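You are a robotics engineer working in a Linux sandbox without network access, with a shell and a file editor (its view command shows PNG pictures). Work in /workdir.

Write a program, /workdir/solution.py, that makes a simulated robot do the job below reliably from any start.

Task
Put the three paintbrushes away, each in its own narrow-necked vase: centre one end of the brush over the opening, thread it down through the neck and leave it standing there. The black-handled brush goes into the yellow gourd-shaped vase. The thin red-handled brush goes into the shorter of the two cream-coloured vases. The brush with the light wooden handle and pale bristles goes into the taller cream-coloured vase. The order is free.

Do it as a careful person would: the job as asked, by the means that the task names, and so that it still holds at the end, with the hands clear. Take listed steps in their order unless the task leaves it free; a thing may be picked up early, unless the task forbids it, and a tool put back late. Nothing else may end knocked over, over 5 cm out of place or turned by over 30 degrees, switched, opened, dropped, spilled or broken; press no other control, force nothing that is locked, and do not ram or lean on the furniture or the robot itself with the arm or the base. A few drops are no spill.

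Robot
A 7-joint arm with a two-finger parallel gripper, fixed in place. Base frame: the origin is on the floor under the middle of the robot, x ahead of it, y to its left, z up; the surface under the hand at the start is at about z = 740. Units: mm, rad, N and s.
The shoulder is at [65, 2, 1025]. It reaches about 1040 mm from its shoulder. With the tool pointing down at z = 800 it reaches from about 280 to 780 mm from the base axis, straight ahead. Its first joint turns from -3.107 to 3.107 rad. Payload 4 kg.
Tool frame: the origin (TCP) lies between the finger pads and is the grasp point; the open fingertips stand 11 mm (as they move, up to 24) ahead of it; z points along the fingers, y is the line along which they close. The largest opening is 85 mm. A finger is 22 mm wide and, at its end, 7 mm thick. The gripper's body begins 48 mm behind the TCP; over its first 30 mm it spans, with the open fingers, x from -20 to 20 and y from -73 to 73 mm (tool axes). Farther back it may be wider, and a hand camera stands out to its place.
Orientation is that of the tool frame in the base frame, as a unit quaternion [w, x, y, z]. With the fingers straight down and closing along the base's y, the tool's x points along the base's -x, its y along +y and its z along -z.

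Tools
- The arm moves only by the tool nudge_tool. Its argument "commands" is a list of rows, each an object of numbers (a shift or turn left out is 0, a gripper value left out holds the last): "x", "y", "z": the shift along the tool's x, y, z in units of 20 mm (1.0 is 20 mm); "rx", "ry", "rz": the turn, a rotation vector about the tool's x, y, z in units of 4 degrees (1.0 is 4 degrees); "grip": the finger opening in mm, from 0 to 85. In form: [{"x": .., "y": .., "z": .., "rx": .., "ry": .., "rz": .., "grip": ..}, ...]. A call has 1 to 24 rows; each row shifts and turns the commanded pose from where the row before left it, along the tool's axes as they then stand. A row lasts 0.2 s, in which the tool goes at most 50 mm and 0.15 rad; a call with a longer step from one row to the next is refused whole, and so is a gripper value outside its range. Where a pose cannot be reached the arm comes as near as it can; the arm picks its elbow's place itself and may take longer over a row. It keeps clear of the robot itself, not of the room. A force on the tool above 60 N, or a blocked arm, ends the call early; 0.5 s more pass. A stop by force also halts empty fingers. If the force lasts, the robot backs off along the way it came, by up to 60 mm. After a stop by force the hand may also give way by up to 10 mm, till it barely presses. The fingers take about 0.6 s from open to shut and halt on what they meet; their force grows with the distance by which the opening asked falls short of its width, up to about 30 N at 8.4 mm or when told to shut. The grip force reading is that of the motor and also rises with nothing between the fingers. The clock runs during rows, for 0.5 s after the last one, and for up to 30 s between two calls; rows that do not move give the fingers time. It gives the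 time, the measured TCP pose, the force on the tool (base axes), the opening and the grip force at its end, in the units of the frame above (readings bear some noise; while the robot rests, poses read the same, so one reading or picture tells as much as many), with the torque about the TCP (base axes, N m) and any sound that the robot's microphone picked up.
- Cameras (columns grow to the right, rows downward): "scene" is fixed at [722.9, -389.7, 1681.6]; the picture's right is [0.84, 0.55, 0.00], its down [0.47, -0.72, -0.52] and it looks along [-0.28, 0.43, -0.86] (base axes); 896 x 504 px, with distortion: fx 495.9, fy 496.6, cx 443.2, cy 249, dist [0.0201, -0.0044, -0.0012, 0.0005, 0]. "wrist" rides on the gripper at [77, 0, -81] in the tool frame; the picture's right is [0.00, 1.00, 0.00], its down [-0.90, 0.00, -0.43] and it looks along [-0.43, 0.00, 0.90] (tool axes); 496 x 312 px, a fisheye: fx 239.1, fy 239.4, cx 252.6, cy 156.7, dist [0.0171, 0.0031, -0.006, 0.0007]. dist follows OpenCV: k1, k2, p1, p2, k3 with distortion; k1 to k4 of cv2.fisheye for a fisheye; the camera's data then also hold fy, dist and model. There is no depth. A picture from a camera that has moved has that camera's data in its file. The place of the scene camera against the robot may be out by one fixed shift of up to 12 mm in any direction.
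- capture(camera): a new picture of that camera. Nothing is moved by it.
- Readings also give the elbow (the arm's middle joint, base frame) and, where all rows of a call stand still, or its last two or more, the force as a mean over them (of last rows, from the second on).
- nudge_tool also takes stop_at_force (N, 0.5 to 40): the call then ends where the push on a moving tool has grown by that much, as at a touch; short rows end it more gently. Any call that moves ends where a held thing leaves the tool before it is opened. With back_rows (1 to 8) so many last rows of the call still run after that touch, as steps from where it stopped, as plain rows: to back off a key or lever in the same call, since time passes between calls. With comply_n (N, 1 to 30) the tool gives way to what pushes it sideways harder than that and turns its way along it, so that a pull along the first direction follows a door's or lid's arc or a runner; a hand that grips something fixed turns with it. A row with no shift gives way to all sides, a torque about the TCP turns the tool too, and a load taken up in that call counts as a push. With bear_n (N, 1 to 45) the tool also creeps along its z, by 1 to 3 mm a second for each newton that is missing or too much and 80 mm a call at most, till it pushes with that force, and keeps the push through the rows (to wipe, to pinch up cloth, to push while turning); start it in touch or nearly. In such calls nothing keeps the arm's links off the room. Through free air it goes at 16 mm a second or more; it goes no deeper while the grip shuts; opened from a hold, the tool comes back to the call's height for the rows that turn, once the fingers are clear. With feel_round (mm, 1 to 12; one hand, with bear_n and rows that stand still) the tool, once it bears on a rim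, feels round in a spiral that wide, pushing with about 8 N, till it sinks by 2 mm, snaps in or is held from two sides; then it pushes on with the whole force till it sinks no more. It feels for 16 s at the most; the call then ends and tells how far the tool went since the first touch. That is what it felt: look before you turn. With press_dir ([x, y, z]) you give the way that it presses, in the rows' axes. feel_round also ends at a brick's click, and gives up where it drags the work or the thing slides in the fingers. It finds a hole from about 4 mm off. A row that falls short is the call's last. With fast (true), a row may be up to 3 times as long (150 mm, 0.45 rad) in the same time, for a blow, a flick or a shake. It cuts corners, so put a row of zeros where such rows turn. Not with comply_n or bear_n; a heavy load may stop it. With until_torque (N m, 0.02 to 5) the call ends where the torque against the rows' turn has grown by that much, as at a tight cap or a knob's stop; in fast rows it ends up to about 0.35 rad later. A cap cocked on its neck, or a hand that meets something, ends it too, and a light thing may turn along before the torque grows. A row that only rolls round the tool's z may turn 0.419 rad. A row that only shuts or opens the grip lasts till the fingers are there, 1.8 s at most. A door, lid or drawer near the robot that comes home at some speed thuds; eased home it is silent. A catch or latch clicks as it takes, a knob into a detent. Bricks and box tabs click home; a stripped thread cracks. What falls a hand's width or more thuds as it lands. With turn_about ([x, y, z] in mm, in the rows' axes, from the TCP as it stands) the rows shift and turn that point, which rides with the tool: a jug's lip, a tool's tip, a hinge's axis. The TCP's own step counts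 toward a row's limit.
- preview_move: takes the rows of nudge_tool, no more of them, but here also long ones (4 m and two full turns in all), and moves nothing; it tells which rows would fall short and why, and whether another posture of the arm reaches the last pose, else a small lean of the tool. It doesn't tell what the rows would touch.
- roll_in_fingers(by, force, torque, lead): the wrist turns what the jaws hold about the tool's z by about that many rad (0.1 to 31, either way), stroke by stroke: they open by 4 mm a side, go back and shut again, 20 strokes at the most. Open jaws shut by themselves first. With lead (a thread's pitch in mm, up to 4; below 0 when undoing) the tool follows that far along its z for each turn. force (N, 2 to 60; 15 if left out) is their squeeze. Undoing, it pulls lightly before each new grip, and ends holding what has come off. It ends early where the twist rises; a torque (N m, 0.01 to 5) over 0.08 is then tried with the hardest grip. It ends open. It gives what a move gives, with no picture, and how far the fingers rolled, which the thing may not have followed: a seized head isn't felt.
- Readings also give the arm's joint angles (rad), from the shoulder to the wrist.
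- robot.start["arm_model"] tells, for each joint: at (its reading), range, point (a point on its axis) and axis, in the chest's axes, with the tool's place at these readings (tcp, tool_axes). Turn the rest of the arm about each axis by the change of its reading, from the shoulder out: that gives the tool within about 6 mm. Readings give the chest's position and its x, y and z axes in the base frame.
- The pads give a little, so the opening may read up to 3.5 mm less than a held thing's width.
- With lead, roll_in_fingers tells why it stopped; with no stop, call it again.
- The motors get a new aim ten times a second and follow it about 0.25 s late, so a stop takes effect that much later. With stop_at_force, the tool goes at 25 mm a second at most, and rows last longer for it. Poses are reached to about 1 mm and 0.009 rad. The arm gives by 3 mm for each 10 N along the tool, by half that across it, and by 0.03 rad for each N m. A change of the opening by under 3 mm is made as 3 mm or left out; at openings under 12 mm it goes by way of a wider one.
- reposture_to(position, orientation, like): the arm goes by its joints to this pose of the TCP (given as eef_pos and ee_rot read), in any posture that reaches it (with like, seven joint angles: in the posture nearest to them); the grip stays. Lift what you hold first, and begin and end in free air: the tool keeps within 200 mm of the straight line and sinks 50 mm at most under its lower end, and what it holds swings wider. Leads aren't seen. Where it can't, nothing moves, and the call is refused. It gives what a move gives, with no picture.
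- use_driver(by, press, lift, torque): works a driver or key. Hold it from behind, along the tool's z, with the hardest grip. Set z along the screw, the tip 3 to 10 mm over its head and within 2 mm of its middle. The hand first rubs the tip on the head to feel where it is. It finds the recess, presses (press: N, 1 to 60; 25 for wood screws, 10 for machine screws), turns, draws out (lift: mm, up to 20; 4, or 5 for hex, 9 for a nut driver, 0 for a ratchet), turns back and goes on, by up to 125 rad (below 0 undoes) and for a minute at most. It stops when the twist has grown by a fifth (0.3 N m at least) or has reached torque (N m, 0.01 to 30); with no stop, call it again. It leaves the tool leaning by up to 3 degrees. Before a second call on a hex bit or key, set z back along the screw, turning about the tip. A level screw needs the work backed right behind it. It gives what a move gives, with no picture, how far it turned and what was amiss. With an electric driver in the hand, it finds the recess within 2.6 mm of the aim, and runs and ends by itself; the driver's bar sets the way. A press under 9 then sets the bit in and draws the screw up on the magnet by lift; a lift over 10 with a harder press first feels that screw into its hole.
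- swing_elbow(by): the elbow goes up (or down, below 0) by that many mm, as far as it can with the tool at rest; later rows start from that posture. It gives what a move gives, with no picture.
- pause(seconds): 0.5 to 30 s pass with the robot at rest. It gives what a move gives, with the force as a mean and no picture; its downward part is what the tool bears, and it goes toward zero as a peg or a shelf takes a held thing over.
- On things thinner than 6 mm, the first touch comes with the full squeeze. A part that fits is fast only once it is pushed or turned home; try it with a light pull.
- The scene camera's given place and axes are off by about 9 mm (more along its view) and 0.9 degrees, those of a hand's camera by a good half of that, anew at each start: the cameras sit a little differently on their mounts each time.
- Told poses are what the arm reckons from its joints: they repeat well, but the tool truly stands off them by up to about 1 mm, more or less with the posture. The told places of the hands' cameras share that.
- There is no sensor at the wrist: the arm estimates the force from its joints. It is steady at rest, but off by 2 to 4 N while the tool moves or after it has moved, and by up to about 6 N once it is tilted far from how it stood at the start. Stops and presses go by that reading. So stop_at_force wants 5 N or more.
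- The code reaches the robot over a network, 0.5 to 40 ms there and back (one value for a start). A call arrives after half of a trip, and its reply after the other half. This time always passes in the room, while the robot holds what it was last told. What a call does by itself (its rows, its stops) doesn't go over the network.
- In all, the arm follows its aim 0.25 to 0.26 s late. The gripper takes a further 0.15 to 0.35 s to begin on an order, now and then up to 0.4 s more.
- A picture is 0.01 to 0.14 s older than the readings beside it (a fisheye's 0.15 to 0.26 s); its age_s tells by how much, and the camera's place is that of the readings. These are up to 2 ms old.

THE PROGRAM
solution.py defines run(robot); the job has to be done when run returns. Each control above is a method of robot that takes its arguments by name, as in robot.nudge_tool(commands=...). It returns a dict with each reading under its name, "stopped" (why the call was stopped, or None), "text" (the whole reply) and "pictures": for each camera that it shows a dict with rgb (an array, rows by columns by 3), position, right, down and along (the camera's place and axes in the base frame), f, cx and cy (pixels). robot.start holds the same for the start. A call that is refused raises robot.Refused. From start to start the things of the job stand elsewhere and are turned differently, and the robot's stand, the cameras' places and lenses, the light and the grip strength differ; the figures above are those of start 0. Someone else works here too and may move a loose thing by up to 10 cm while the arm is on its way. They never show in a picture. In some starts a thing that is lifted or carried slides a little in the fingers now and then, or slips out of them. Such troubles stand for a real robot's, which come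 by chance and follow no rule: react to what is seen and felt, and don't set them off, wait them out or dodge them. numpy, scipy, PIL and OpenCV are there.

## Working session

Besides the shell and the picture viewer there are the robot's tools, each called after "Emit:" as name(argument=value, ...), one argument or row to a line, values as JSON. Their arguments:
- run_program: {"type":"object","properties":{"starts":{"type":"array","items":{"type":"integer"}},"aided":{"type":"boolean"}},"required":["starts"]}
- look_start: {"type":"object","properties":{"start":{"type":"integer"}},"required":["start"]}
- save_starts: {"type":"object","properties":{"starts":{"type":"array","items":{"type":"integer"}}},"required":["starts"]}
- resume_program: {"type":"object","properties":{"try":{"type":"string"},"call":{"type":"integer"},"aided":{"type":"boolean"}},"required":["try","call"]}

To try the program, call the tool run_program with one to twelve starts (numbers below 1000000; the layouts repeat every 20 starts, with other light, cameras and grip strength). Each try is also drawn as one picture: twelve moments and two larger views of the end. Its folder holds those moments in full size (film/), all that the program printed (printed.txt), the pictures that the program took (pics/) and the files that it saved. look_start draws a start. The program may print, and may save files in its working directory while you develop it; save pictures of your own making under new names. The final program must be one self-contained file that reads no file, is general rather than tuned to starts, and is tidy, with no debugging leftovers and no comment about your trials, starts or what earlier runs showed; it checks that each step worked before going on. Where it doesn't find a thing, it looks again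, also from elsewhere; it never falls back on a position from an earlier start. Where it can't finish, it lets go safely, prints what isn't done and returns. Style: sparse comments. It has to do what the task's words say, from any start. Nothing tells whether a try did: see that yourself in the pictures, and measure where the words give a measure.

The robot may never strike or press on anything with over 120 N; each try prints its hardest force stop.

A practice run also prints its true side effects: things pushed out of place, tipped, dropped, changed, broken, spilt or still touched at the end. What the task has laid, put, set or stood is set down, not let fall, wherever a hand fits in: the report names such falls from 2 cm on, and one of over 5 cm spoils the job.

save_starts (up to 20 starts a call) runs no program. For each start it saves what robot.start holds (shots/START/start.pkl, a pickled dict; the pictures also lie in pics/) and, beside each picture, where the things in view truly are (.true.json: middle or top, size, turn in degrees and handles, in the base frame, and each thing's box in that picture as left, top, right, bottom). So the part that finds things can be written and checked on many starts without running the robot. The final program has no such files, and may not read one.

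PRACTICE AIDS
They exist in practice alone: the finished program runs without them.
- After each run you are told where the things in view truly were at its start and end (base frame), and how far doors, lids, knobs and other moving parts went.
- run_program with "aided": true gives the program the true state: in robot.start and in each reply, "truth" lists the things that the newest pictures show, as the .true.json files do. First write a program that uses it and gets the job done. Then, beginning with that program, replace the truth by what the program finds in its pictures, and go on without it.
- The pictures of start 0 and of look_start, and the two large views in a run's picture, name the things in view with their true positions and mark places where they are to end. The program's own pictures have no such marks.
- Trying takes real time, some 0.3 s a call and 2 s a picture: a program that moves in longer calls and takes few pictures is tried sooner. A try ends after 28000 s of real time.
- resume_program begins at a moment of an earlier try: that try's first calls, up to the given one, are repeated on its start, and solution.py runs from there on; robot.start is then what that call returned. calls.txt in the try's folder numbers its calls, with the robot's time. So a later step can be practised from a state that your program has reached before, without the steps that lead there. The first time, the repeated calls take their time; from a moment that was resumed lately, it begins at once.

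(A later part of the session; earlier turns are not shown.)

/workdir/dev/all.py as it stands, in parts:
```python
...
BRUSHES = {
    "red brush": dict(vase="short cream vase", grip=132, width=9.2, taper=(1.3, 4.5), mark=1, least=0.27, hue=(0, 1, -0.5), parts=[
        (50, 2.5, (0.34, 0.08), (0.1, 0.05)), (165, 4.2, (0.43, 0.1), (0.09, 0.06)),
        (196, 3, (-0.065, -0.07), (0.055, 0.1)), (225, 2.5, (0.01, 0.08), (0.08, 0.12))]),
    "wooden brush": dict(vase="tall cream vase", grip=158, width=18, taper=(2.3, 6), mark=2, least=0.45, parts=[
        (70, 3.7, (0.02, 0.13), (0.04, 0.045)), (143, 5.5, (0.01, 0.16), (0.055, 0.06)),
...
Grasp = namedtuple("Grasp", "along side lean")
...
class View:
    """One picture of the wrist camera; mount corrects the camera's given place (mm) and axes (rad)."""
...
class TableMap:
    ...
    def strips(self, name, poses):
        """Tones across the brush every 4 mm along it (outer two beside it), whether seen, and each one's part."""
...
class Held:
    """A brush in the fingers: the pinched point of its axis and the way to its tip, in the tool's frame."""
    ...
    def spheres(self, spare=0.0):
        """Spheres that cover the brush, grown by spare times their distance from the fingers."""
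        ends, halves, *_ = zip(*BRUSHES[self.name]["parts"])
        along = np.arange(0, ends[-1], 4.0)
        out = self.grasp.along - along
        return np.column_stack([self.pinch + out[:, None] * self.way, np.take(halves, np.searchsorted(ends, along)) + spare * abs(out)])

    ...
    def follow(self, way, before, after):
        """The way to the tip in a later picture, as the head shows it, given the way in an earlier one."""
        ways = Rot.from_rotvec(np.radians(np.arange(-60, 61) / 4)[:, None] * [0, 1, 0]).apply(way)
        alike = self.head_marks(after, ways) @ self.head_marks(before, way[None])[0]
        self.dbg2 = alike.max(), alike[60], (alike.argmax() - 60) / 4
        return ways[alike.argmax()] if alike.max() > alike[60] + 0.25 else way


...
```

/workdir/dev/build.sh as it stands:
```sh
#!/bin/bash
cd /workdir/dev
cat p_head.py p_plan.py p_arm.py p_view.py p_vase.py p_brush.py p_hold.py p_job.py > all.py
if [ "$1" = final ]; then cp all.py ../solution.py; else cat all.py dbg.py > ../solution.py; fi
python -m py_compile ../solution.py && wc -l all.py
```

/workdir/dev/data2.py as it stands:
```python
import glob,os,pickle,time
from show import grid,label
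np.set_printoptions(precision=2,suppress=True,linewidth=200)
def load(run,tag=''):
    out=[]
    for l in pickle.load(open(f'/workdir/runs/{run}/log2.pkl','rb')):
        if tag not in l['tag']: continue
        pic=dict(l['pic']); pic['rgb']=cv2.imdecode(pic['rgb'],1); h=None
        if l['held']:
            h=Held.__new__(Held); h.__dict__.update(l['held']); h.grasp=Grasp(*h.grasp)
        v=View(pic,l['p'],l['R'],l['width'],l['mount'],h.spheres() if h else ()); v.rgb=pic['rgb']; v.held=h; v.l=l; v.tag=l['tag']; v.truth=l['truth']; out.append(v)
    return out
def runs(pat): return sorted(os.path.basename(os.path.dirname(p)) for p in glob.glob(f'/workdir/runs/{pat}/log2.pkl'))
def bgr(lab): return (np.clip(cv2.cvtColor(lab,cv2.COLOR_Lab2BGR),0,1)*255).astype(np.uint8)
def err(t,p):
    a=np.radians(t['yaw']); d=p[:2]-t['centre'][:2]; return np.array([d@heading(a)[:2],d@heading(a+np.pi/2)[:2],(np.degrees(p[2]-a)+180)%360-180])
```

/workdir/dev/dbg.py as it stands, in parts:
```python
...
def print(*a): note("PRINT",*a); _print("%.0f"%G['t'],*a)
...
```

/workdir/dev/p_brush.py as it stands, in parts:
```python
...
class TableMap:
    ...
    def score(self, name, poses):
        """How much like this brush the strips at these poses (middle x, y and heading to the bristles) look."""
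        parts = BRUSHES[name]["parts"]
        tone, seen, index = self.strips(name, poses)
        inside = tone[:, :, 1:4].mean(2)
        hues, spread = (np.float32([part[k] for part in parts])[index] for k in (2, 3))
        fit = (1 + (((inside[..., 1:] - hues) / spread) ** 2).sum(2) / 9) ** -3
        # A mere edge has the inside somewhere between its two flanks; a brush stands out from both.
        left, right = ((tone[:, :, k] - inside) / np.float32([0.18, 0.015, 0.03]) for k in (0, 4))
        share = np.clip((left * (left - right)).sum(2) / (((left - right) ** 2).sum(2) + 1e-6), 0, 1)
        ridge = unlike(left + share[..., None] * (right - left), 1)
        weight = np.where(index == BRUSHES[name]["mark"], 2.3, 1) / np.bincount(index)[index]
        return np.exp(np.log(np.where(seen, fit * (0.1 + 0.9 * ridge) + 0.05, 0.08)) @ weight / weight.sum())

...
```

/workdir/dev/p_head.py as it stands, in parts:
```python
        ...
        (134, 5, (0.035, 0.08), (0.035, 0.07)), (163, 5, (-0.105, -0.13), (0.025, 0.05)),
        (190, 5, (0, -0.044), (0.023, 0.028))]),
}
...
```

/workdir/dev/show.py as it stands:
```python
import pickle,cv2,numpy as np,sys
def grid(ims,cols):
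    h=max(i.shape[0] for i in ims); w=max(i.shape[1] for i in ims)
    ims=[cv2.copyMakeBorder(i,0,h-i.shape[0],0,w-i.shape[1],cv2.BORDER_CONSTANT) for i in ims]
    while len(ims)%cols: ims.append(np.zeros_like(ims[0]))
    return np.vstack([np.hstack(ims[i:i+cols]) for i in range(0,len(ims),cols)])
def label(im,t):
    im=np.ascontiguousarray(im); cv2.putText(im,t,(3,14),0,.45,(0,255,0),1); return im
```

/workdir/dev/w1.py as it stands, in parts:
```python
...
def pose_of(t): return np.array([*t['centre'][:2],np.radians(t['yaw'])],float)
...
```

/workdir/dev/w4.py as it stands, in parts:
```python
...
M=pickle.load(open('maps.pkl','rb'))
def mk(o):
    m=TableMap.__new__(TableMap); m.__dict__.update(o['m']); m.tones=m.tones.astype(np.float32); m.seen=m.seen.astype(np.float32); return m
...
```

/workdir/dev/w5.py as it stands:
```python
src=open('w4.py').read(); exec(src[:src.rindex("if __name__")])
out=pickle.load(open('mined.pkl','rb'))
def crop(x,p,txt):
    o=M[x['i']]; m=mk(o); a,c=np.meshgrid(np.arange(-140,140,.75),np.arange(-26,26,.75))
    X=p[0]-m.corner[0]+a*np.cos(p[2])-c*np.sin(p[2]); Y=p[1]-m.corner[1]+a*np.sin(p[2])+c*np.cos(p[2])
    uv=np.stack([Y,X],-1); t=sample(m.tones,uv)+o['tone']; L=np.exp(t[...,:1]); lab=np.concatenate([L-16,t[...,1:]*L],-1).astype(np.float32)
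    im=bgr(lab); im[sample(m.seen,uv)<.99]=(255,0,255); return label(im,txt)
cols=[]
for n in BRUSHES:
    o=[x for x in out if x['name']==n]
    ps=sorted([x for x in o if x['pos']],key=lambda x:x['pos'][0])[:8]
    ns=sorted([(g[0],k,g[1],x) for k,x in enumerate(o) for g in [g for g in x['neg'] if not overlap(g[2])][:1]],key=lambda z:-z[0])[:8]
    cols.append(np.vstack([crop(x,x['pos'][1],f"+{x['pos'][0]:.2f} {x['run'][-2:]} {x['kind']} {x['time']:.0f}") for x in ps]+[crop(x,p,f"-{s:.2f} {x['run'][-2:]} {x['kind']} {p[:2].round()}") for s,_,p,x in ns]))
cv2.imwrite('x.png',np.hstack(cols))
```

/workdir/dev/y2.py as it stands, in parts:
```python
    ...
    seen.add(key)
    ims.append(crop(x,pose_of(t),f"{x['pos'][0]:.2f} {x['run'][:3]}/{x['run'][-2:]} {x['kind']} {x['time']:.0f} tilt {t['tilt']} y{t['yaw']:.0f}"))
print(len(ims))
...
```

View /workdir/dev/x.png

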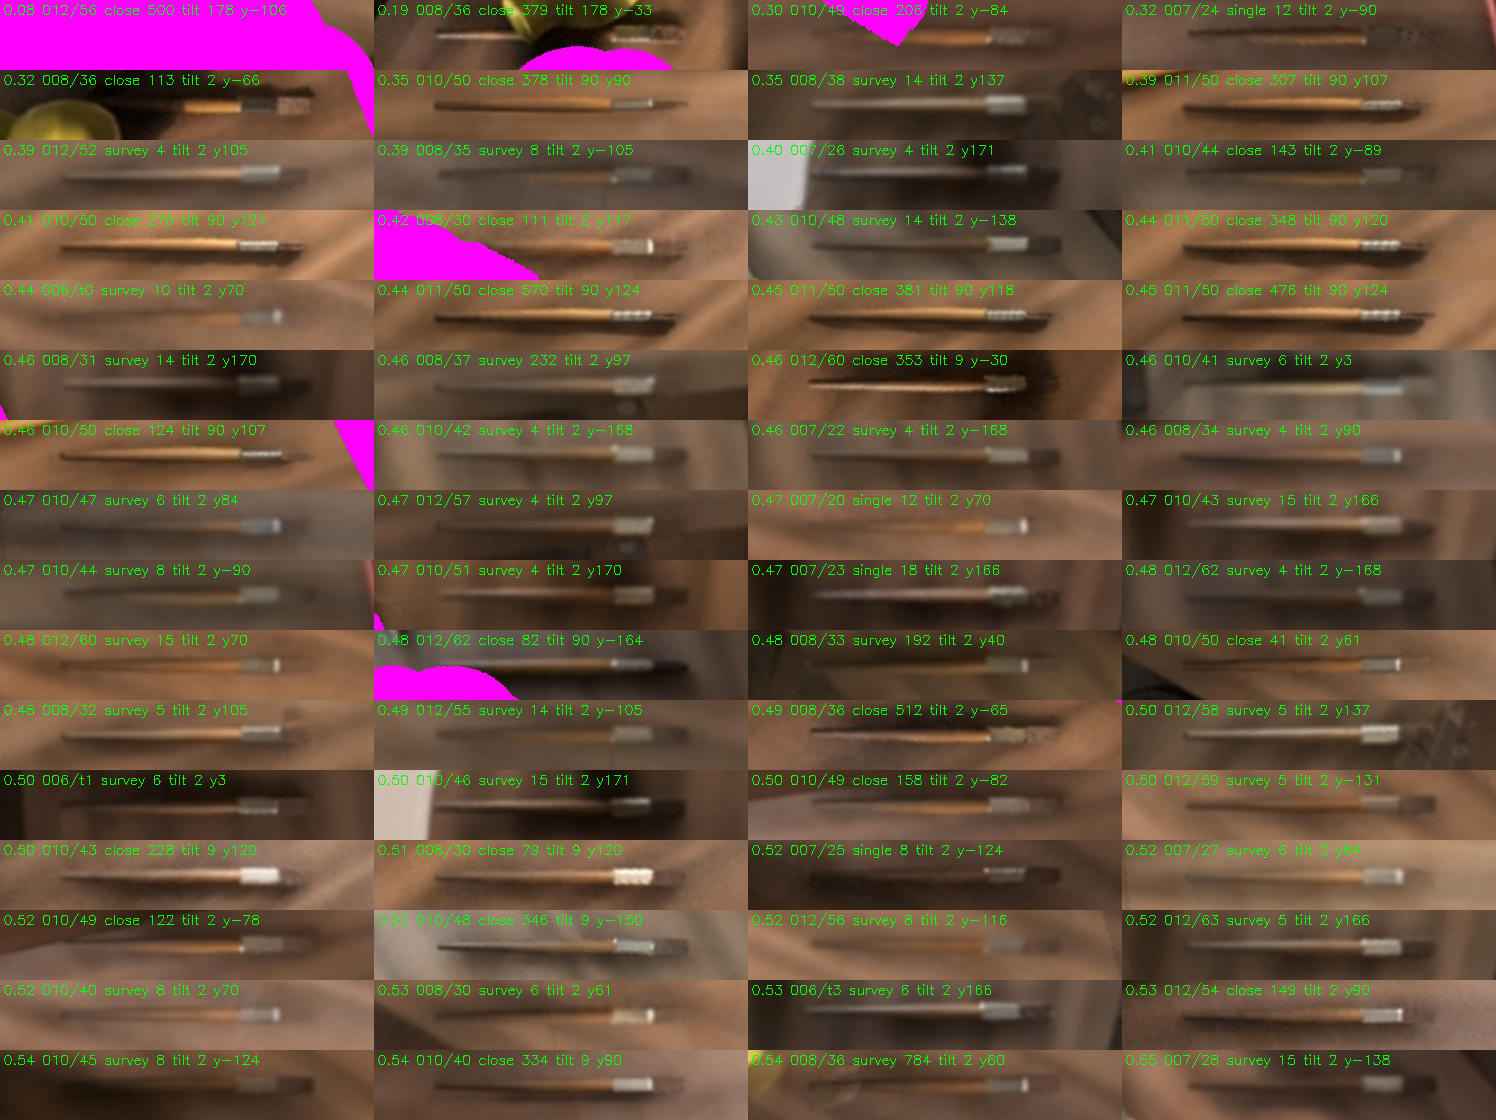

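```bash
cd /workdir/dev && cat > y3.py <<'E'
src=open('w5.py').read(); exec(src[:src.index("cols=[]")])
ims=[]
for n in BRUSHES:
  o=[x for x in out if x['name']==n and x['pos']]
  print(n)
  for x in o:
    t=M[x['i']]['T'][n]
    if t['tilt']<20: continue
    m=mk(M[x['i']]); p=pose_of(t)
    # best lateral alignment by ridge
    tone,seen,index=m.strips(n,p[None])
    if seen.mean()<.7: continue
    ins=tone[0,:,1:4].mean(1)
    print(x['run'],x['kind'],'%.0f'%x['time'],t['tilt'],'%.2f'%x['pos'][0],*[ (ins[(index==k)&seen[0]].mean(0)*100).round() for k in range(index.max()+1)])
    ims.append(crop(x,p,f"{x['pos'][0]:.2f} {x['run'][:3]}/{x['run'][-2:]} {x['kind']} {x['time']:.0f} tilt {t['tilt']} y{t['yaw']:.0f}"))
cv2.imwrite('x.png',grid(ims[:64],4))
E
python y3.py 2>/dev/null
```

```text
red brush
007_start21 survey 316 72 0.71 [-18.  27.  10.] [-21.  46.  16.] [-3.  0.  3.] [11.  4. 11.]
012_start63 close 72 36 0.67 [10. 29.  2.] [11. 50. 11.] [-7. -0. -4.] [ 9.  3. 10.]
wooden brush
008_start35 close 337 178 0.71 [44.  0. 20.] [55. -4. 15.] [ 24.  -9. -11.] [ 71. -11.  -6.]
008_start35 close 341 178 0.65 [10.  7. 25.] [38.  1. 17.] [ 83. -10. -19.] [ 75. -11.  -5.]
008_start35 close 346 178 0.56 [62. -4. 12.] [69. -7.  8.] [50. -9. -6.] [ 72. -11.  -6.]
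008_start35 close 370 178 0.77 [23.  5. 24.] [44. -2. 18.] [ 56. -10. -17.] [ 67. -11.  -5.]
black brush
008_start36 close 360 178 0.23 [-23.  -4.   5.] [-50. -13.  25.] [-13. -12.  23.] [  5. -12. -12.] [-25.   5.   5.]
008_start36 close 379 178 0.19 [ 9. -3. -6.] [-75. -10.   1.] [-72.  -1.   1.] [ -6. -10.   2.] [-13.   5.   4.]
008_start36 close 436 178 0.27 [-7. -2. -0.] [-96. -11.  -8.] [-79.  -1.  -5.] [ -7. -11.  -6.] [-28.   5.   3.]
008_start36 close 453 178 0.28 [-3. -1. -3.] [-96. -11.  -7.] [-75.  -1.  -3.] [ -2. -11.  -7.] [-17.   5.   4.]
008_start36 close 489 178 0.65 [11.  1.  0.] [15.  4.  9.] [13.  5. 11.] [-10. -11. -12.] [-44.   2.  -3.]
010_start50 close 115 90 0.52 [-7.  3.  4.] [2. 3. 6.] [14.  3.  9.] [ 26.  -9. -13.] [-11.   3.  -1.]
010_start50 close 124 90 0.46 [5. 3. 4.] [21.  2.  7.] [31. -1.  7.] [ 22. -11. -17.] [ 8.  2. -2.]
010_start50 close 162 90 0.44 [-6.  3.  7.] [10.  4. 11.] [23.  2. 10.] [ 30. -13. -18.] [-5.  1. -2.]
010_start50 close 187 90 0.47 [1. 2. 5.] [13.  3. 10.] [22.  0.  8.] [ 24. -12. -19.] [-9.  1. -2.]
010_start50 close 212 90 0.45 [-20.   3.   6.] [-5.  5. 11.] [ 9.  2. 10.] [ 18. -12. -18.] [-11.   2.  -2.]
010_start50 close 252 90 0.41 [2. 3. 6.] [13.  3. 11.] [23.  2.  9.] [ 26. -12. -17.] [-5.  2. -1.]
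010_start50 close 276 90 0.41 [14.  3.  6.] [29.  3. 10.] [41. -1.  8.] [ 44. -12. -18.] [16.  2. -0.]
010_start50 close 302 90 0.41 [-7.  3.  7.] [14.  4. 10.] [33. -0.  8.] [ 39. -12. -18.] [11.  2. -1.]
010_start50 close 341 90 0.44 [-3.  3.  6.] [ 8.  4. 10.] [18.  2.  9.] [ 24. -12. -17.] [-9.  2. -1.]
010_start50 close 378 90 0.35 [-14.   5.   9.] [ 4.  7. 13.] [19.  6. 14.] [ 20.  -9. -11.] [6. 3. 0.]
011_start50 survey 116 90 0.43 [2. 2. 1.] [11.  2.  5.] [21.  0.  6.] [ 30. -11. -17.] [-4.  3.  0.]
011_start50 close 307 90 0.39 [-4.  4.  7.] [ 9.  5. 11.] [22.  3. 11.] [ 25. -12. -16.] [ 0.  2. -0.]
011_start50 close 348 90 0.44 [4. 3. 5.] [17.  4. 10.] [29.  1.  9.] [ 35. -13. -20.] [-2.  1. -2.]
011_start50 close 381 90 0.45 [-4.  3.  6.] [10.  4. 10.] [24.  1.  8.] [ 29. -12. -19.] [-4.  1. -2.]
011_start50 close 448 90 0.46 [-13.   3.   6.] [12.  3. 10.] [27.  1.  9.] [ 35. -12. -18.] [-0.  1. -2.]
011_start50 close 476 90 0.45 [-11.   2.   4.] [12.  3.  9.] [27.  0.  7.] [ 34. -12. -18.] [-3.  1. -2.]
011_start50 close 542 90 0.46 [-10.   3.   6.] [11.  3. 10.] [23.  1.  9.] [ 28. -12. -18.] [-3.  2. -1.]
011_start50 close 570 90 0.44 [2. 2. 5.] [21.  2.  9.] [33. -1.  7.] [ 36. -12. -19.] [ 2.  2. -1.]
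012_start56 survey 90 178 0.25 [1. 5. 9.] [18.  8. 18.] [17.  7. 17.] [-0. -9. -8.] [-21.   2.   1.]
012_start56 survey 123 178 0.30 [2. 5. 9.] [18.  7. 16.] [17.  6. 15.] [  9. -10.  -9.] [-29.   2.  -1.]
012_start56 close 68 178 0.19 [-2.  7. 12.] [17.  9. 22.] [16.  9. 21.] [ 6. -9. -3.] [-30.   3.   0.]
012_start56 close 77 178 0.33 [5. 3. 4.] [19.  8. 18.] [16.  8. 18.] [  7. -10.  -9.] [-28.   3.  -1.]
012_start56 close 492 178 0.23 [ 6.  6. 11.] [23.  8. 21.] [20.  8. 20.] [-9. -9. -8.] [-21.   3.   0.]
012_start56 close 496 178 0.21 [-6.  8. 13.] [16. 10. 22.] [14.  9. 22.] [ 27. -10.  -3.] [-26.   3.  -1.]
012_start62 close 74 90 0.51 [16. -2. -3.] [23.  4. 11.] [24.  6. 17.] [ 13.  -8. -10.] [-18.  -1.  -8.]
012_start62 close 78 90 0.59 [15. -3. -6.] [21.  0.  2.] [21.  2.  9.] [ 15.  -9. -13.] [-21.  -1.  -9.]
012_start62 close 82 90 0.48 [19. -1.  1.] [16.  3.  9.] [14.  5. 13.] [ 13.  -9. -11.] [-49.  -1.  -7.]
012_start62 close 115 90 0.50 [ 7. -1.  0.] [13.  5. 14.] [16.  6. 17.] [  7.  -9. -11.] [-28.   0.  -5.]
```

View /workdir/dev/x.png

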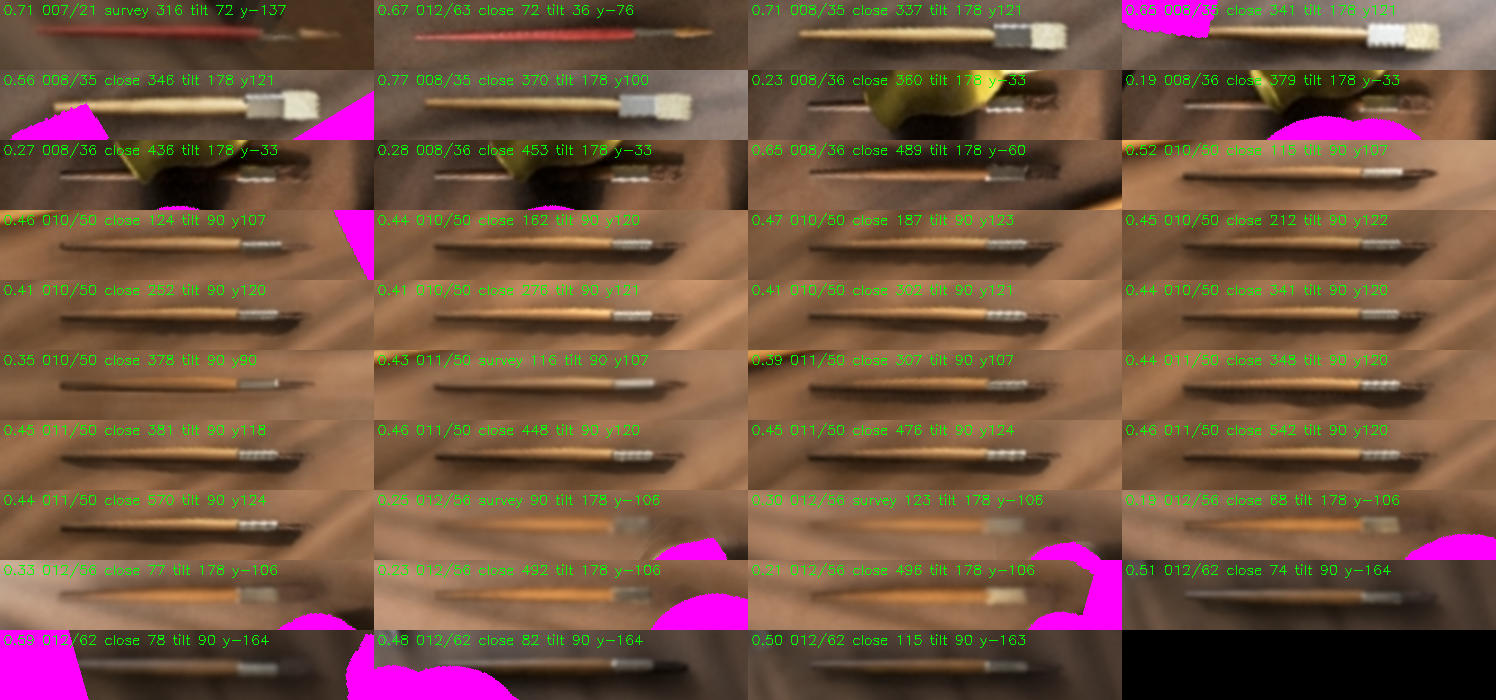

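```bash
cd /workdir/dev && cp -r p_*.py old8/../old7/ 2>/dev/null; mkdir -p old9 && cp p_*.py old9/ && python - <<'E'
s=open('p_brush.py').read()
s=s.replace("""        fit = (1 + (((inside[..., 1:] - hues) / spread) ** 2).sum(2) / 9) ** -3
""","""        hues = hues + np.float32([0, 0.5, 1])[:, None, None, None] * np.float32(BRUSHES[name].get("glow", [(0, 0)] * len(parts)))[index]
        fit = (1 + (((inside[..., 1:] - hues) / spread) ** 2).sum(-1) / 9) ** -3
""")
s=s.replace("@ weight / weight.sum())","@ weight / weight.sum()).max(0)")
open('p_brush.py','w').write(s)
s=open('p_head.py').read()
s=s.replace("""        (190, 5, (0, -0.044), (0.023, 0.028))]),""","""        (190, 5, (0, -0.044), (0.023, 0.028))],
        glow=[(0.07, 0.13), (0.07, 0.16), (0.04, 0.11), (0.01, 0.06), (0.025, 0.04)]),""")
open('p_head.py','w').write(s)
E
./build.sh && time python w4.py && python w5.py
```

```text
1081 all.py
red brush survey 58 pos [0.46 0.46 0.53 0.54 0.54 0.55] 0.73 neg [0.18 0.18 0.18 0.18 0.18] missed 0 beaten 1 err [4.   3.17 1.15]
red brush single 14 pos [0.42 0.58 0.61 0.63 0.64 0.71] 0.72 neg [0.18 0.16 0.16 0.16 0.15] missed 0 beaten 1 err [3.35 3.33 0.96]
red brush close 67 pos [0.45 0.56 0.6  0.61 0.63 0.66] 0.73 neg [0.19 0.18 0.17 0.17 0.16] missed 0 beaten 0 err [4.   2.76 1.43]
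wooden brush survey 57 pos [0.6  0.63 0.63 0.63 0.68 0.68] 0.78 neg [0.52 0.52 0.43 0.42 0.39] missed 0 beaten 0 err [3.   4.54 2.01]
wooden brush single 14 pos [0.6  0.71 0.73 0.73 0.74 0.74] 0.75 neg [0.37 0.36 0.36 0.34 0.34] missed 0 beaten 0 err [3.35 2.92 2.11]
wooden brush close 92 pos [0.48 0.5  0.53 0.56 0.56 0.57] 0.77 neg [0.43 0.41 0.4  0.39 0.38] missed 0 beaten 0 err [2.46 2.1  2.01]
black brush survey 59 pos [0.35 0.39 0.4  0.41 0.42 0.44] 0.5 neg [0.38 0.37 0.35 0.35 0.34] missed 1 beaten 0 err [2.03 4.54 4.67]
black brush single 14 pos [0.41 0.44 0.47 0.47 0.48 0.53] 0.55 neg [0.3  0.29 0.27 0.27 0.24] missed 0 beaten 0 err [3.08 4.13 6.22]
black brush close 86 pos [0.08 0.23 0.23 0.27 0.28 0.37] 0.54 neg [0.34 0.31 0.31 0.31 0.31] missed 4 beaten 5 err [2.74 3.9  3.01]
real	1m34.133s
user	3m0.337s
sys	0m2.396s
```

View /workdir/dev/x.png

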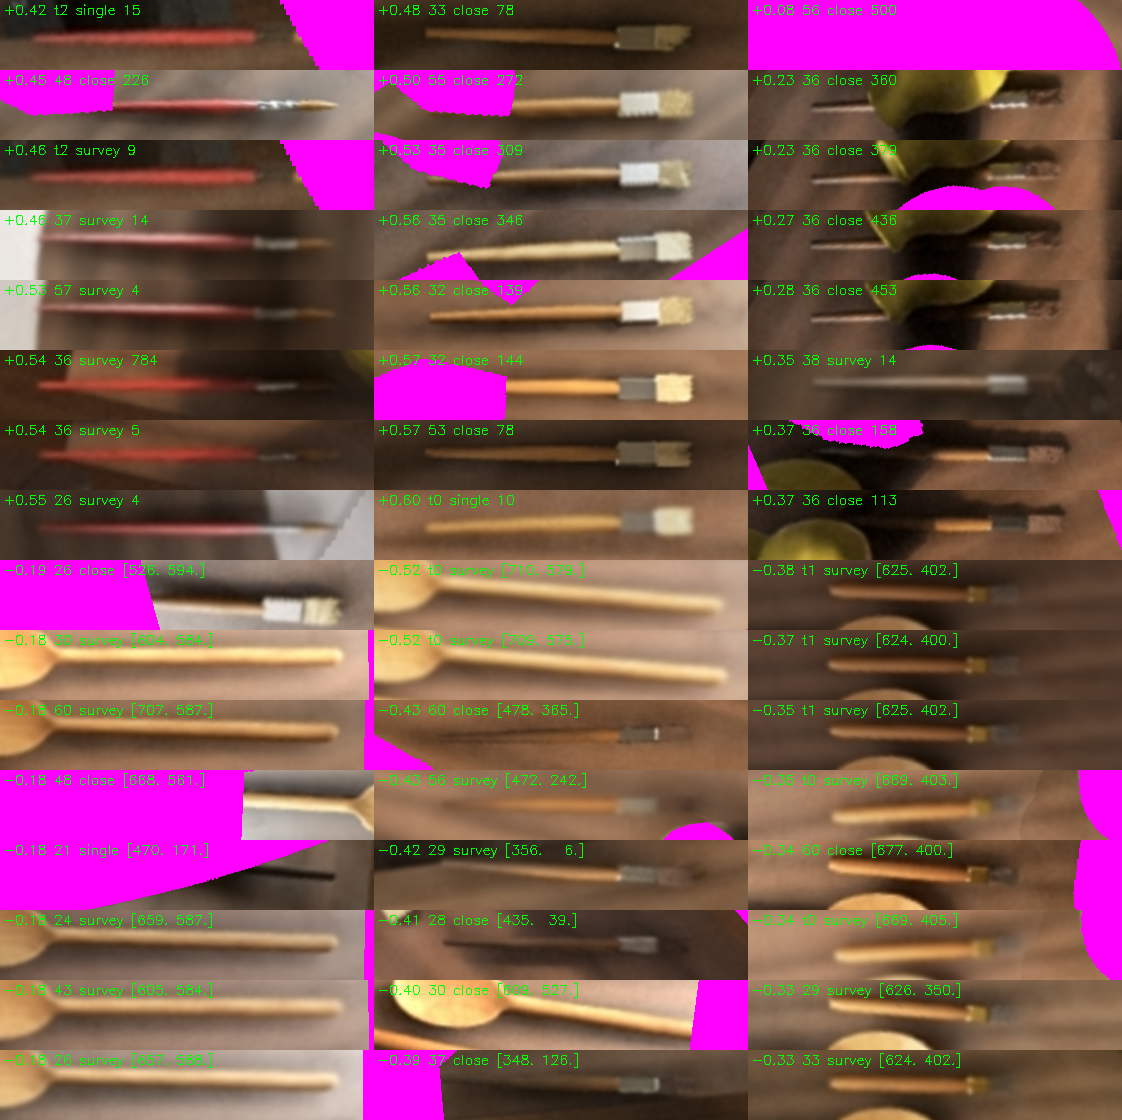

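```bash
cd /workdir/dev && cat > y4.py <<'E'
exec(open('all.py').read()); exec(open('data2.py').read())
import sys
ims=[]
for run in runs('007*')+runs('008*')+runs('01*'):
    L=pickle.load(open(f'/workdir/runs/{run}/log2.pkl','rb'))
    for i,l in enumerate(L):
        if l['tag'].endswith('descend') and L[i-1]['tag'].endswith('line_up'): ims.append((run,L[i-1],l))
pickle.dump(ims,open('pairs.pkl','wb')); print(len(ims))
E
python y4.py; cat > y5.py <<'E'
exec(open('all.py').read()); exec(open('data2.py').read())
P=pickle.load(open('pairs.pkl','rb'))
def mkv(l):
    pic=dict(l['pic']); pic['rgb']=cv2.imdecode(pic['rgb'],1)
    h=Held.__new__(Held); h.__dict__.update(l['held']); h.grasp=Grasp(*h.grasp)
    v=View(pic,l['p'],l['R'],l['width'],l['mount'],h.spheres()); v.rgb=pic['rgb']; v.held=h; v.l=l; return v
ims=[]
for run,a,b in P:
    A,B=mkv(a),mkv(b); h=B.held; r=h.follow(h.way,A,B); ta,tb=a['truth'].get(h.name),b['truth'].get(h.name)
    if not(ta and tb): continue
    rel=lambda t,v:(np.array(t['centre'])-v.p)@v.R
    if r is not h.way or abs(ta['tilt']-tb['tilt'])>1:
        print(run,h.name,'%.0f'%b['time'],'%.2f %.2f %.1f'%h.dbg2,'ALARM' if r is not h.way else '',ta['tilt'],tb['tilt'],rel(tb,B)-rel(ta,A))
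        ims+= [label(cv2.resize(v.rgb[...,::-1][150:,190:310],None,fx=1.6,fy=1.6),run[-2:]+' %.0f'%v.l['time']) for v in (A,B)]
cv2.imwrite('x.png',grid(ims,8))
E
python y5.py
```

```text
116
008_start30 wooden brush 291 0.94 0.94 -0.5  88 91 [0.21 0.66 0.19]
008_start31 black brush 216 1.00 0.99 -0.2  88 91 [-0.46 -0.26 -0.19]
008_start32 black brush 87 0.95 0.92 0.8  89 91 [ 0.2  -0.32 -0.22]
008_start32 wooden brush 185 0.99 0.99 -0.2  89 91 [ 0.2   0.18 -0.77]
008_start33 wooden brush 118 0.95 0.95 -0.2  88 91 [-0.73 -0.29  0.06]
008_start34 black brush 183 0.96 0.80 -1.8  88 91 [-0.85  0.42 -0.  ]
008_start34 wooden brush 261 0.97 0.96 1.2  88 91 [-0.88 -0.53 -0.02]
008_start35 black brush 153 0.87 0.57 2.2 ALARM 88 90 [-0.46  0.49  0.06]
008_start35 black brush 187 0.69 0.41 -9.8 ALARM 90 91 [-0.18  0.48  0.31]
008_start35 black brush 220 0.89 0.85 -1.0  95 91 [-0.73 -0.19  0.51]
008_start35 wooden brush 459 0.96 0.90 1.8  89 91 [-0.12 -0.26 -0.22]
008_start37 wooden brush 195 0.99 0.99 0.2  88 91 [ 0.37 -0.12  0.81]
008_start37 black brush 333 0.90 0.88 0.8  88 91 [-0.07  0.54  0.9 ]
008_start38 black brush 201 0.97 0.50 2.2 ALARM 91 91 [ 0.25 -0.05 -0.95]
008_start39 black brush 164 1.00 1.00 -0.2  88 91 [-0.6  -0.55 -0.48]
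008_start39 wooden brush 241 0.93 0.85 1.2  92 90 [-0.16 -0.17 -0.13]
010_start40 wooden brush 271 0.97 0.97 -0.2  89 91 [-0.18  1.01  0.47]
010_start41 red brush 158 0.99 0.99 0.0  91 89 [-0.96 -0.2   0.25]
010_start42 wooden brush 172 0.99 0.99 0.5  88 91 [ 0.39 -0.8  -0.86]
010_start43 wooden brush 164 0.86 0.67 -5.2  88 91 [ 1.1  -0.59  0.26]
010_start43 black brush 271 0.96 0.91 -1.2  88 91 [-0.34  0.58  0.35]
010_start44 black brush 196 0.70 0.55 5.8  88 91 [-0.44 -0.95  0.24]
010_start44 wooden brush 263 0.99 0.99 0.0  88 91 [ 0.55  0.18 -0.28]
010_start45 red brush 93 0.99 0.97 0.5  91 89 [-0.61 -0.47  0.26]
010_start46 black brush 258 0.99 0.96 -1.0  88 91 [-0.77 -0.7   0.23]
010_start46 wooden brush 330 0.95 0.94 -1.0  88 90 [0.08 0.01 0.44]
010_start47 black brush 160 0.98 0.72 2.0 ALARM 88 90 [ 0.37 -0.16  0.26]
010_start47 wooden brush 335 0.82 0.76 -1.5  89 91 [-0.28 -0.08  0.7 ]
010_start48 wooden brush 129 0.99 0.99 0.5  88 91 [-0.67 -0.84  0.03]
010_start48 black brush 394 1.00 0.97 0.5  89 91 [-0.08  0.16 -0.24]
010_start49 wooden brush 342 0.89 0.88 -0.2  93 91 [-0.04 -0.21  0.1 ]
010_start50 red brush 561 0.98 0.97 -0.2  93 90 [ 0.44 -0.12  0.43]
010_start50 wooden brush 720 0.99 0.98 0.5  92 90 [ 0.26 -0.05 -0.29]
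010_start51 wooden brush 100 0.99 0.99 0.8  88 91 [-0.67 -0.55 -0.28]
010_start51 black brush 171 0.97 0.94 0.8  88 91 [-0.4   0.69  0.  ]
011_start50 red brush 207 0.99 0.99 0.0  93 89 [-0.52 -0.18  0.03]
011_start50 wooden brush 284 0.97 0.96 -1.2  88 91 [ 0.53  0.08 -0.9 ]
012_start52 wooden brush 161 0.92 0.91 -0.5  88 91 [ 0.16  0.38 -0.46]
012_start53 wooden brush 122 0.98 0.98 -0.2  88 90 [ 0.05 -0.43  0.16]
012_start53 black brush 192 0.79 0.78 0.8  89 91 [ 0.26 -0.82 -0.47]
012_start54 wooden brush 276 0.97 0.54 -4.0 ALARM 88 91 [-0.29 -0.17 -0.69]
012_start54 wooden brush 309 0.68 0.26 -15.0 ALARM 91 90 [ 0.21 -0.22 -0.42]
012_start54 wooden brush 335 0.67 0.29 -15.0 ALARM 91 91 [-0.18 -0.11 -0.51]
012_start54 wooden brush 400 0.96 0.83 -1.2  88 91 [-0.04  0.38  0.41]
012_start55 black brush 167 0.93 0.91 -0.5  94 90 [-0.08  0.24  0.13]
012_start56 wooden brush 193 0.97 0.92 -1.5  88 90 [-0.07  0.5   0.57]
012_start57 black brush 246 0.97 0.97 0.0  88 90 [-0.07  0.35  0.23]
012_start58 black brush 169 0.97 0.95 -0.5  88 90 [ 0.32 -0.69  0.06]
012_start58 wooden brush 240 0.88 0.88 -0.2  88 91 [0.87 0.6  0.15]
012_start59 black brush 168 0.97 0.87 1.2  88 91 [-0.44 -0.01 -0.31]
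012_start60 wooden brush 242 0.80 0.39 -6.8 ALARM 88 91 [-0.25  0.3  -0.17]
012_start60 wooden brush 265 0.76 0.51 4.8 ALARM 91 90 [ 0.51  0.13 -0.83]
012_start60 black brush 396 0.87 0.38 -6.8 ALARM 89 91 [-1.23 -0.35 -0.69]
012_start60 black brush 423 0.78 0.43 -7.0 ALARM 91 91 [-0.31 -0.05 -0.13]
012_start60 black brush 450 0.78 0.50 -9.2 ALARM 91 91 [0.15 0.04 0.18]
012_start60 black brush 522 0.73 0.51 -4.5  89 91 [0.12 0.51 0.88]
012_start61 black brush 88 0.98 0.98 0.2  88 90 [ 0.47 -0.22 -0.27]
012_start61 wooden brush 286 0.77 0.42 -8.5 ALARM 88 91 [-0.83  0.37  0.6 ]
012_start62 wooden brush 236 0.97 0.96 -0.5  88 91 [-0.6   0.51 -0.11]
012_start63 wooden brush 202 0.87 0.86 0.5  88 91 [-0.35  0.1   0.14]
```

View /workdir/dev/x.png

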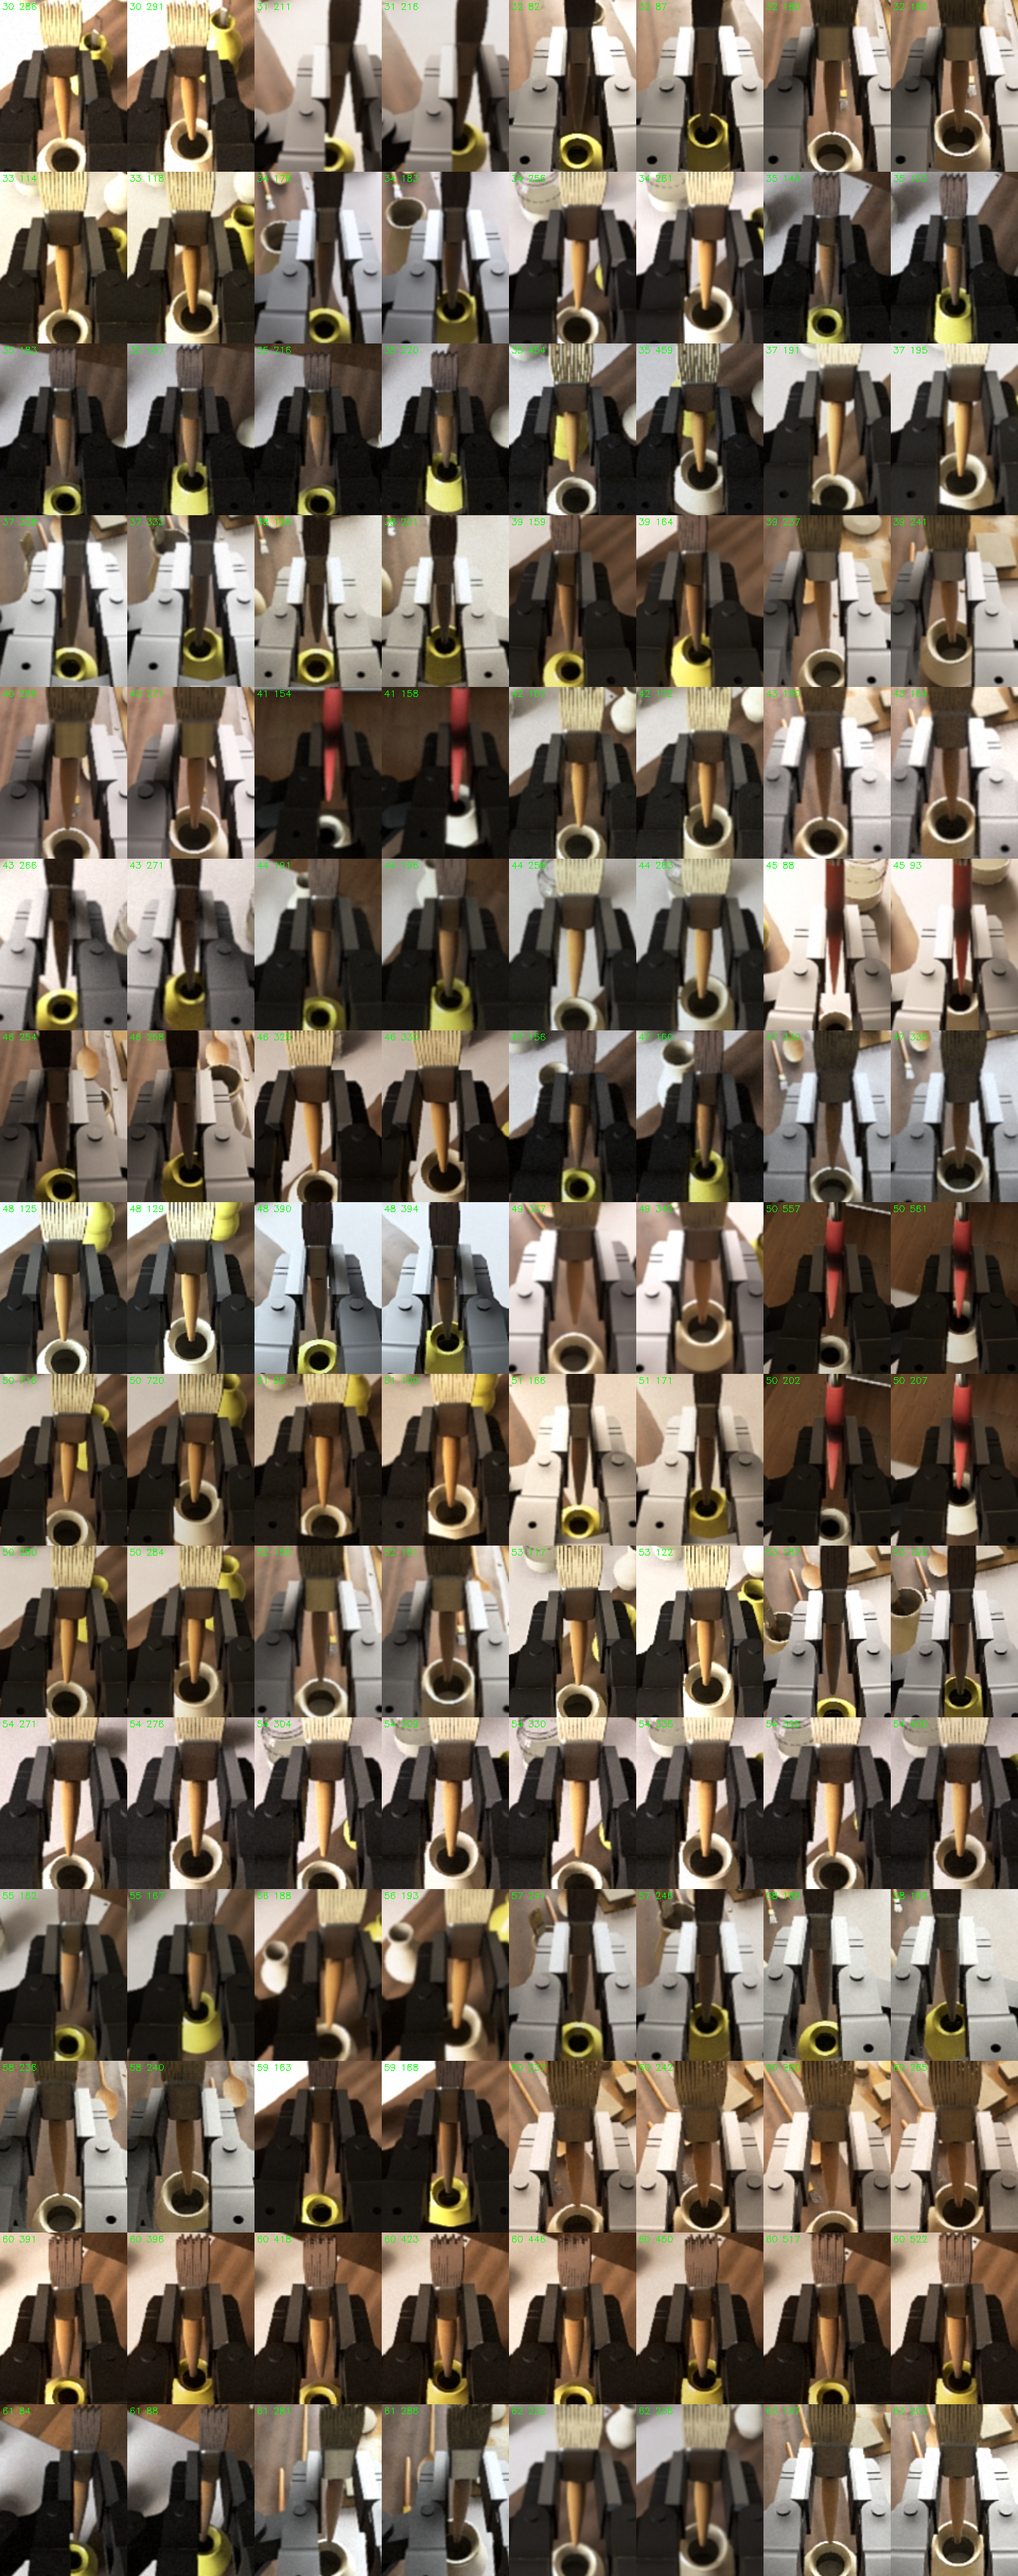

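```bash
cd /workdir/dev && cat > y6.py <<'E'
exec(open('all.py').read()); exec(open('data2.py').read())
def mkv(l):
    pic=dict(l['pic']); pic['rgb']=cv2.imdecode(pic['rgb'],1)
    h=Held.__new__(Held); h.__dict__.update(l['held']); h.grasp=Grasp(*h.grasp)
    v=View(pic,l['p'],l['R'],l['width'],l['mount'],h.spheres()); v.rgb=pic['rgb']; v.held=h; v.l=l; return v
ang=lambda w:np.degrees(np.arcsin(w[2]))
n=0
for run in runs('007*')+runs('008*')+runs('01*'):
    L=pickle.load(open(f'/workdir/runs/{run}/log2.pkl','rb')); first=None
    for i,l in enumerate(L):
        if l['tag'].endswith('pick') and l['held']: first=l
        if first and l['tag'].endswith('line_up') and (i+1==len(L) or not L[i+1]['tag'].endswith('line_up')):
            A,B=mkv(first),mkv(l); h=A.held; t=l['truth'].get(h.name)
            if not t or abs(B.width-BRUSHES[h.name]['width'])>.5: continue
            r=h.follow(h.way,A,B); true=ang(B.held.way)+t['tilt']-90-ang(h.way); n+=1
            if r is not h.way or abs(true)>3: print(run,h.name,'%.0f'%l['time'],'%.2f %.2f %.1f'%h.dbg2,'true %.1f'%true,'ALARM' if r is not h.way else '')
print(n)
E
python y6.py
```

```text
008_start30 black brush 149 0.94 0.42 7.2 true 2.0 ALARM
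008_start31 wooden brush 151 0.91 0.13 9.5 true 6.9 ALARM
008_start32 black brush 82 0.95 0.13 9.8 true -1.0 ALARM
008_start32 wooden brush 180 0.75 0.03 14.2 true -1.0 ALARM
008_start32 red brush 252 0.72 0.18 -9.2 true 0.0 ALARM
008_start34 black brush 178 0.92 0.37 6.8 true -2.0 ALARM
008_start35 black brush 149 0.91 0.41 8.0 true -2.0 ALARM
008_start35 black brush 216 0.76 -0.05 12.2 true 2.6 ALARM
008_start36 wooden brush 739 0.56 -0.24 5.2 true 7.2 ALARM
008_start36 red brush 914 0.82 0.81 -0.2 true 7.2 
008_start36 red brush 930 0.83 0.71 -1.8 true 7.0 
008_start36 red brush 1068 0.52 0.04 -8.2 true 0.0 ALARM
008_start37 black brush 328 0.94 0.50 6.0 true -2.0 ALARM
008_start38 black brush 196 0.80 0.43 6.8 true 1.0 ALARM
008_start38 black brush 218 0.83 0.35 6.5 true 0.6 ALARM
008_start39 black brush 159 0.85 0.29 9.0 true -2.0 ALARM
008_start39 wooden brush 237 0.83 0.44 5.2 true 2.0 ALARM
010_start40 black brush 372 0.92 0.23 8.0 true 2.0 ALARM
010_start41 black brush 80 0.84 0.08 8.0 true 2.0 ALARM
010_start41 red brush 154 0.87 -0.13 -15.0 true 1.0 ALARM
010_start41 wooden brush 272 0.67 0.36 5.0 true 1.0 ALARM
010_start42 black brush 95 0.83 0.46 6.2 true 1.0 ALARM
010_start43 wooden brush 160 0.79 0.53 4.2 true -2.0 ALARM
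010_start43 black brush 266 0.88 0.30 7.5 true -2.0 ALARM
010_start45 red brush 88 0.75 -0.03 -13.8 true 1.0 ALARM
010_start45 wooden brush 309 0.72 0.25 6.2 true 1.0 ALARM
010_start47 black brush 156 0.82 0.52 15.0 true -2.0 ALARM
010_start47 black brush 181 0.91 0.25 6.0 true -1.5 ALARM
010_start47 wooden brush 330 0.51 0.25 5.5 true -1.0 ALARM
010_start49 black brush 267 0.52 -0.16 13.0 true 8.5 ALARM
010_start49 wooden brush 337 0.74 0.17 10.5 true 3.0 ALARM
010_start50 red brush 557 0.95 0.75 3.0 true 3.0 
011_start50 red brush 202 0.79 0.41 -4.5 true 3.0 ALARM
012_start52 black brush 86 0.91 0.38 6.0 true -1.0 ALARM
012_start52 wooden brush 156 0.85 0.49 6.2 true -2.0 ALARM
012_start54 black brush 194 0.74 0.43 7.2 true 0.0 ALARM
012_start54 wooden brush 395 0.48 0.15 -15.0 true -2.0 ALARM
012_start55 red brush 93 0.90 0.02 -7.5 true 0.0 ALARM
012_start55 black brush 162 0.85 0.39 11.2 true 4.0 ALARM
012_start55 wooden brush 321 0.92 0.62 4.5 true 1.0 ALARM
012_start57 black brush 241 0.89 0.31 7.5 true -2.0 ALARM
012_start59 black brush 163 0.84 0.54 7.5 true -2.0 ALARM
012_start61 black brush 84 0.76 0.42 13.8 true -2.0 ALARM
012_start61 wooden brush 281 0.81 0.47 7.0 true -2.0 ALARM
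115
```

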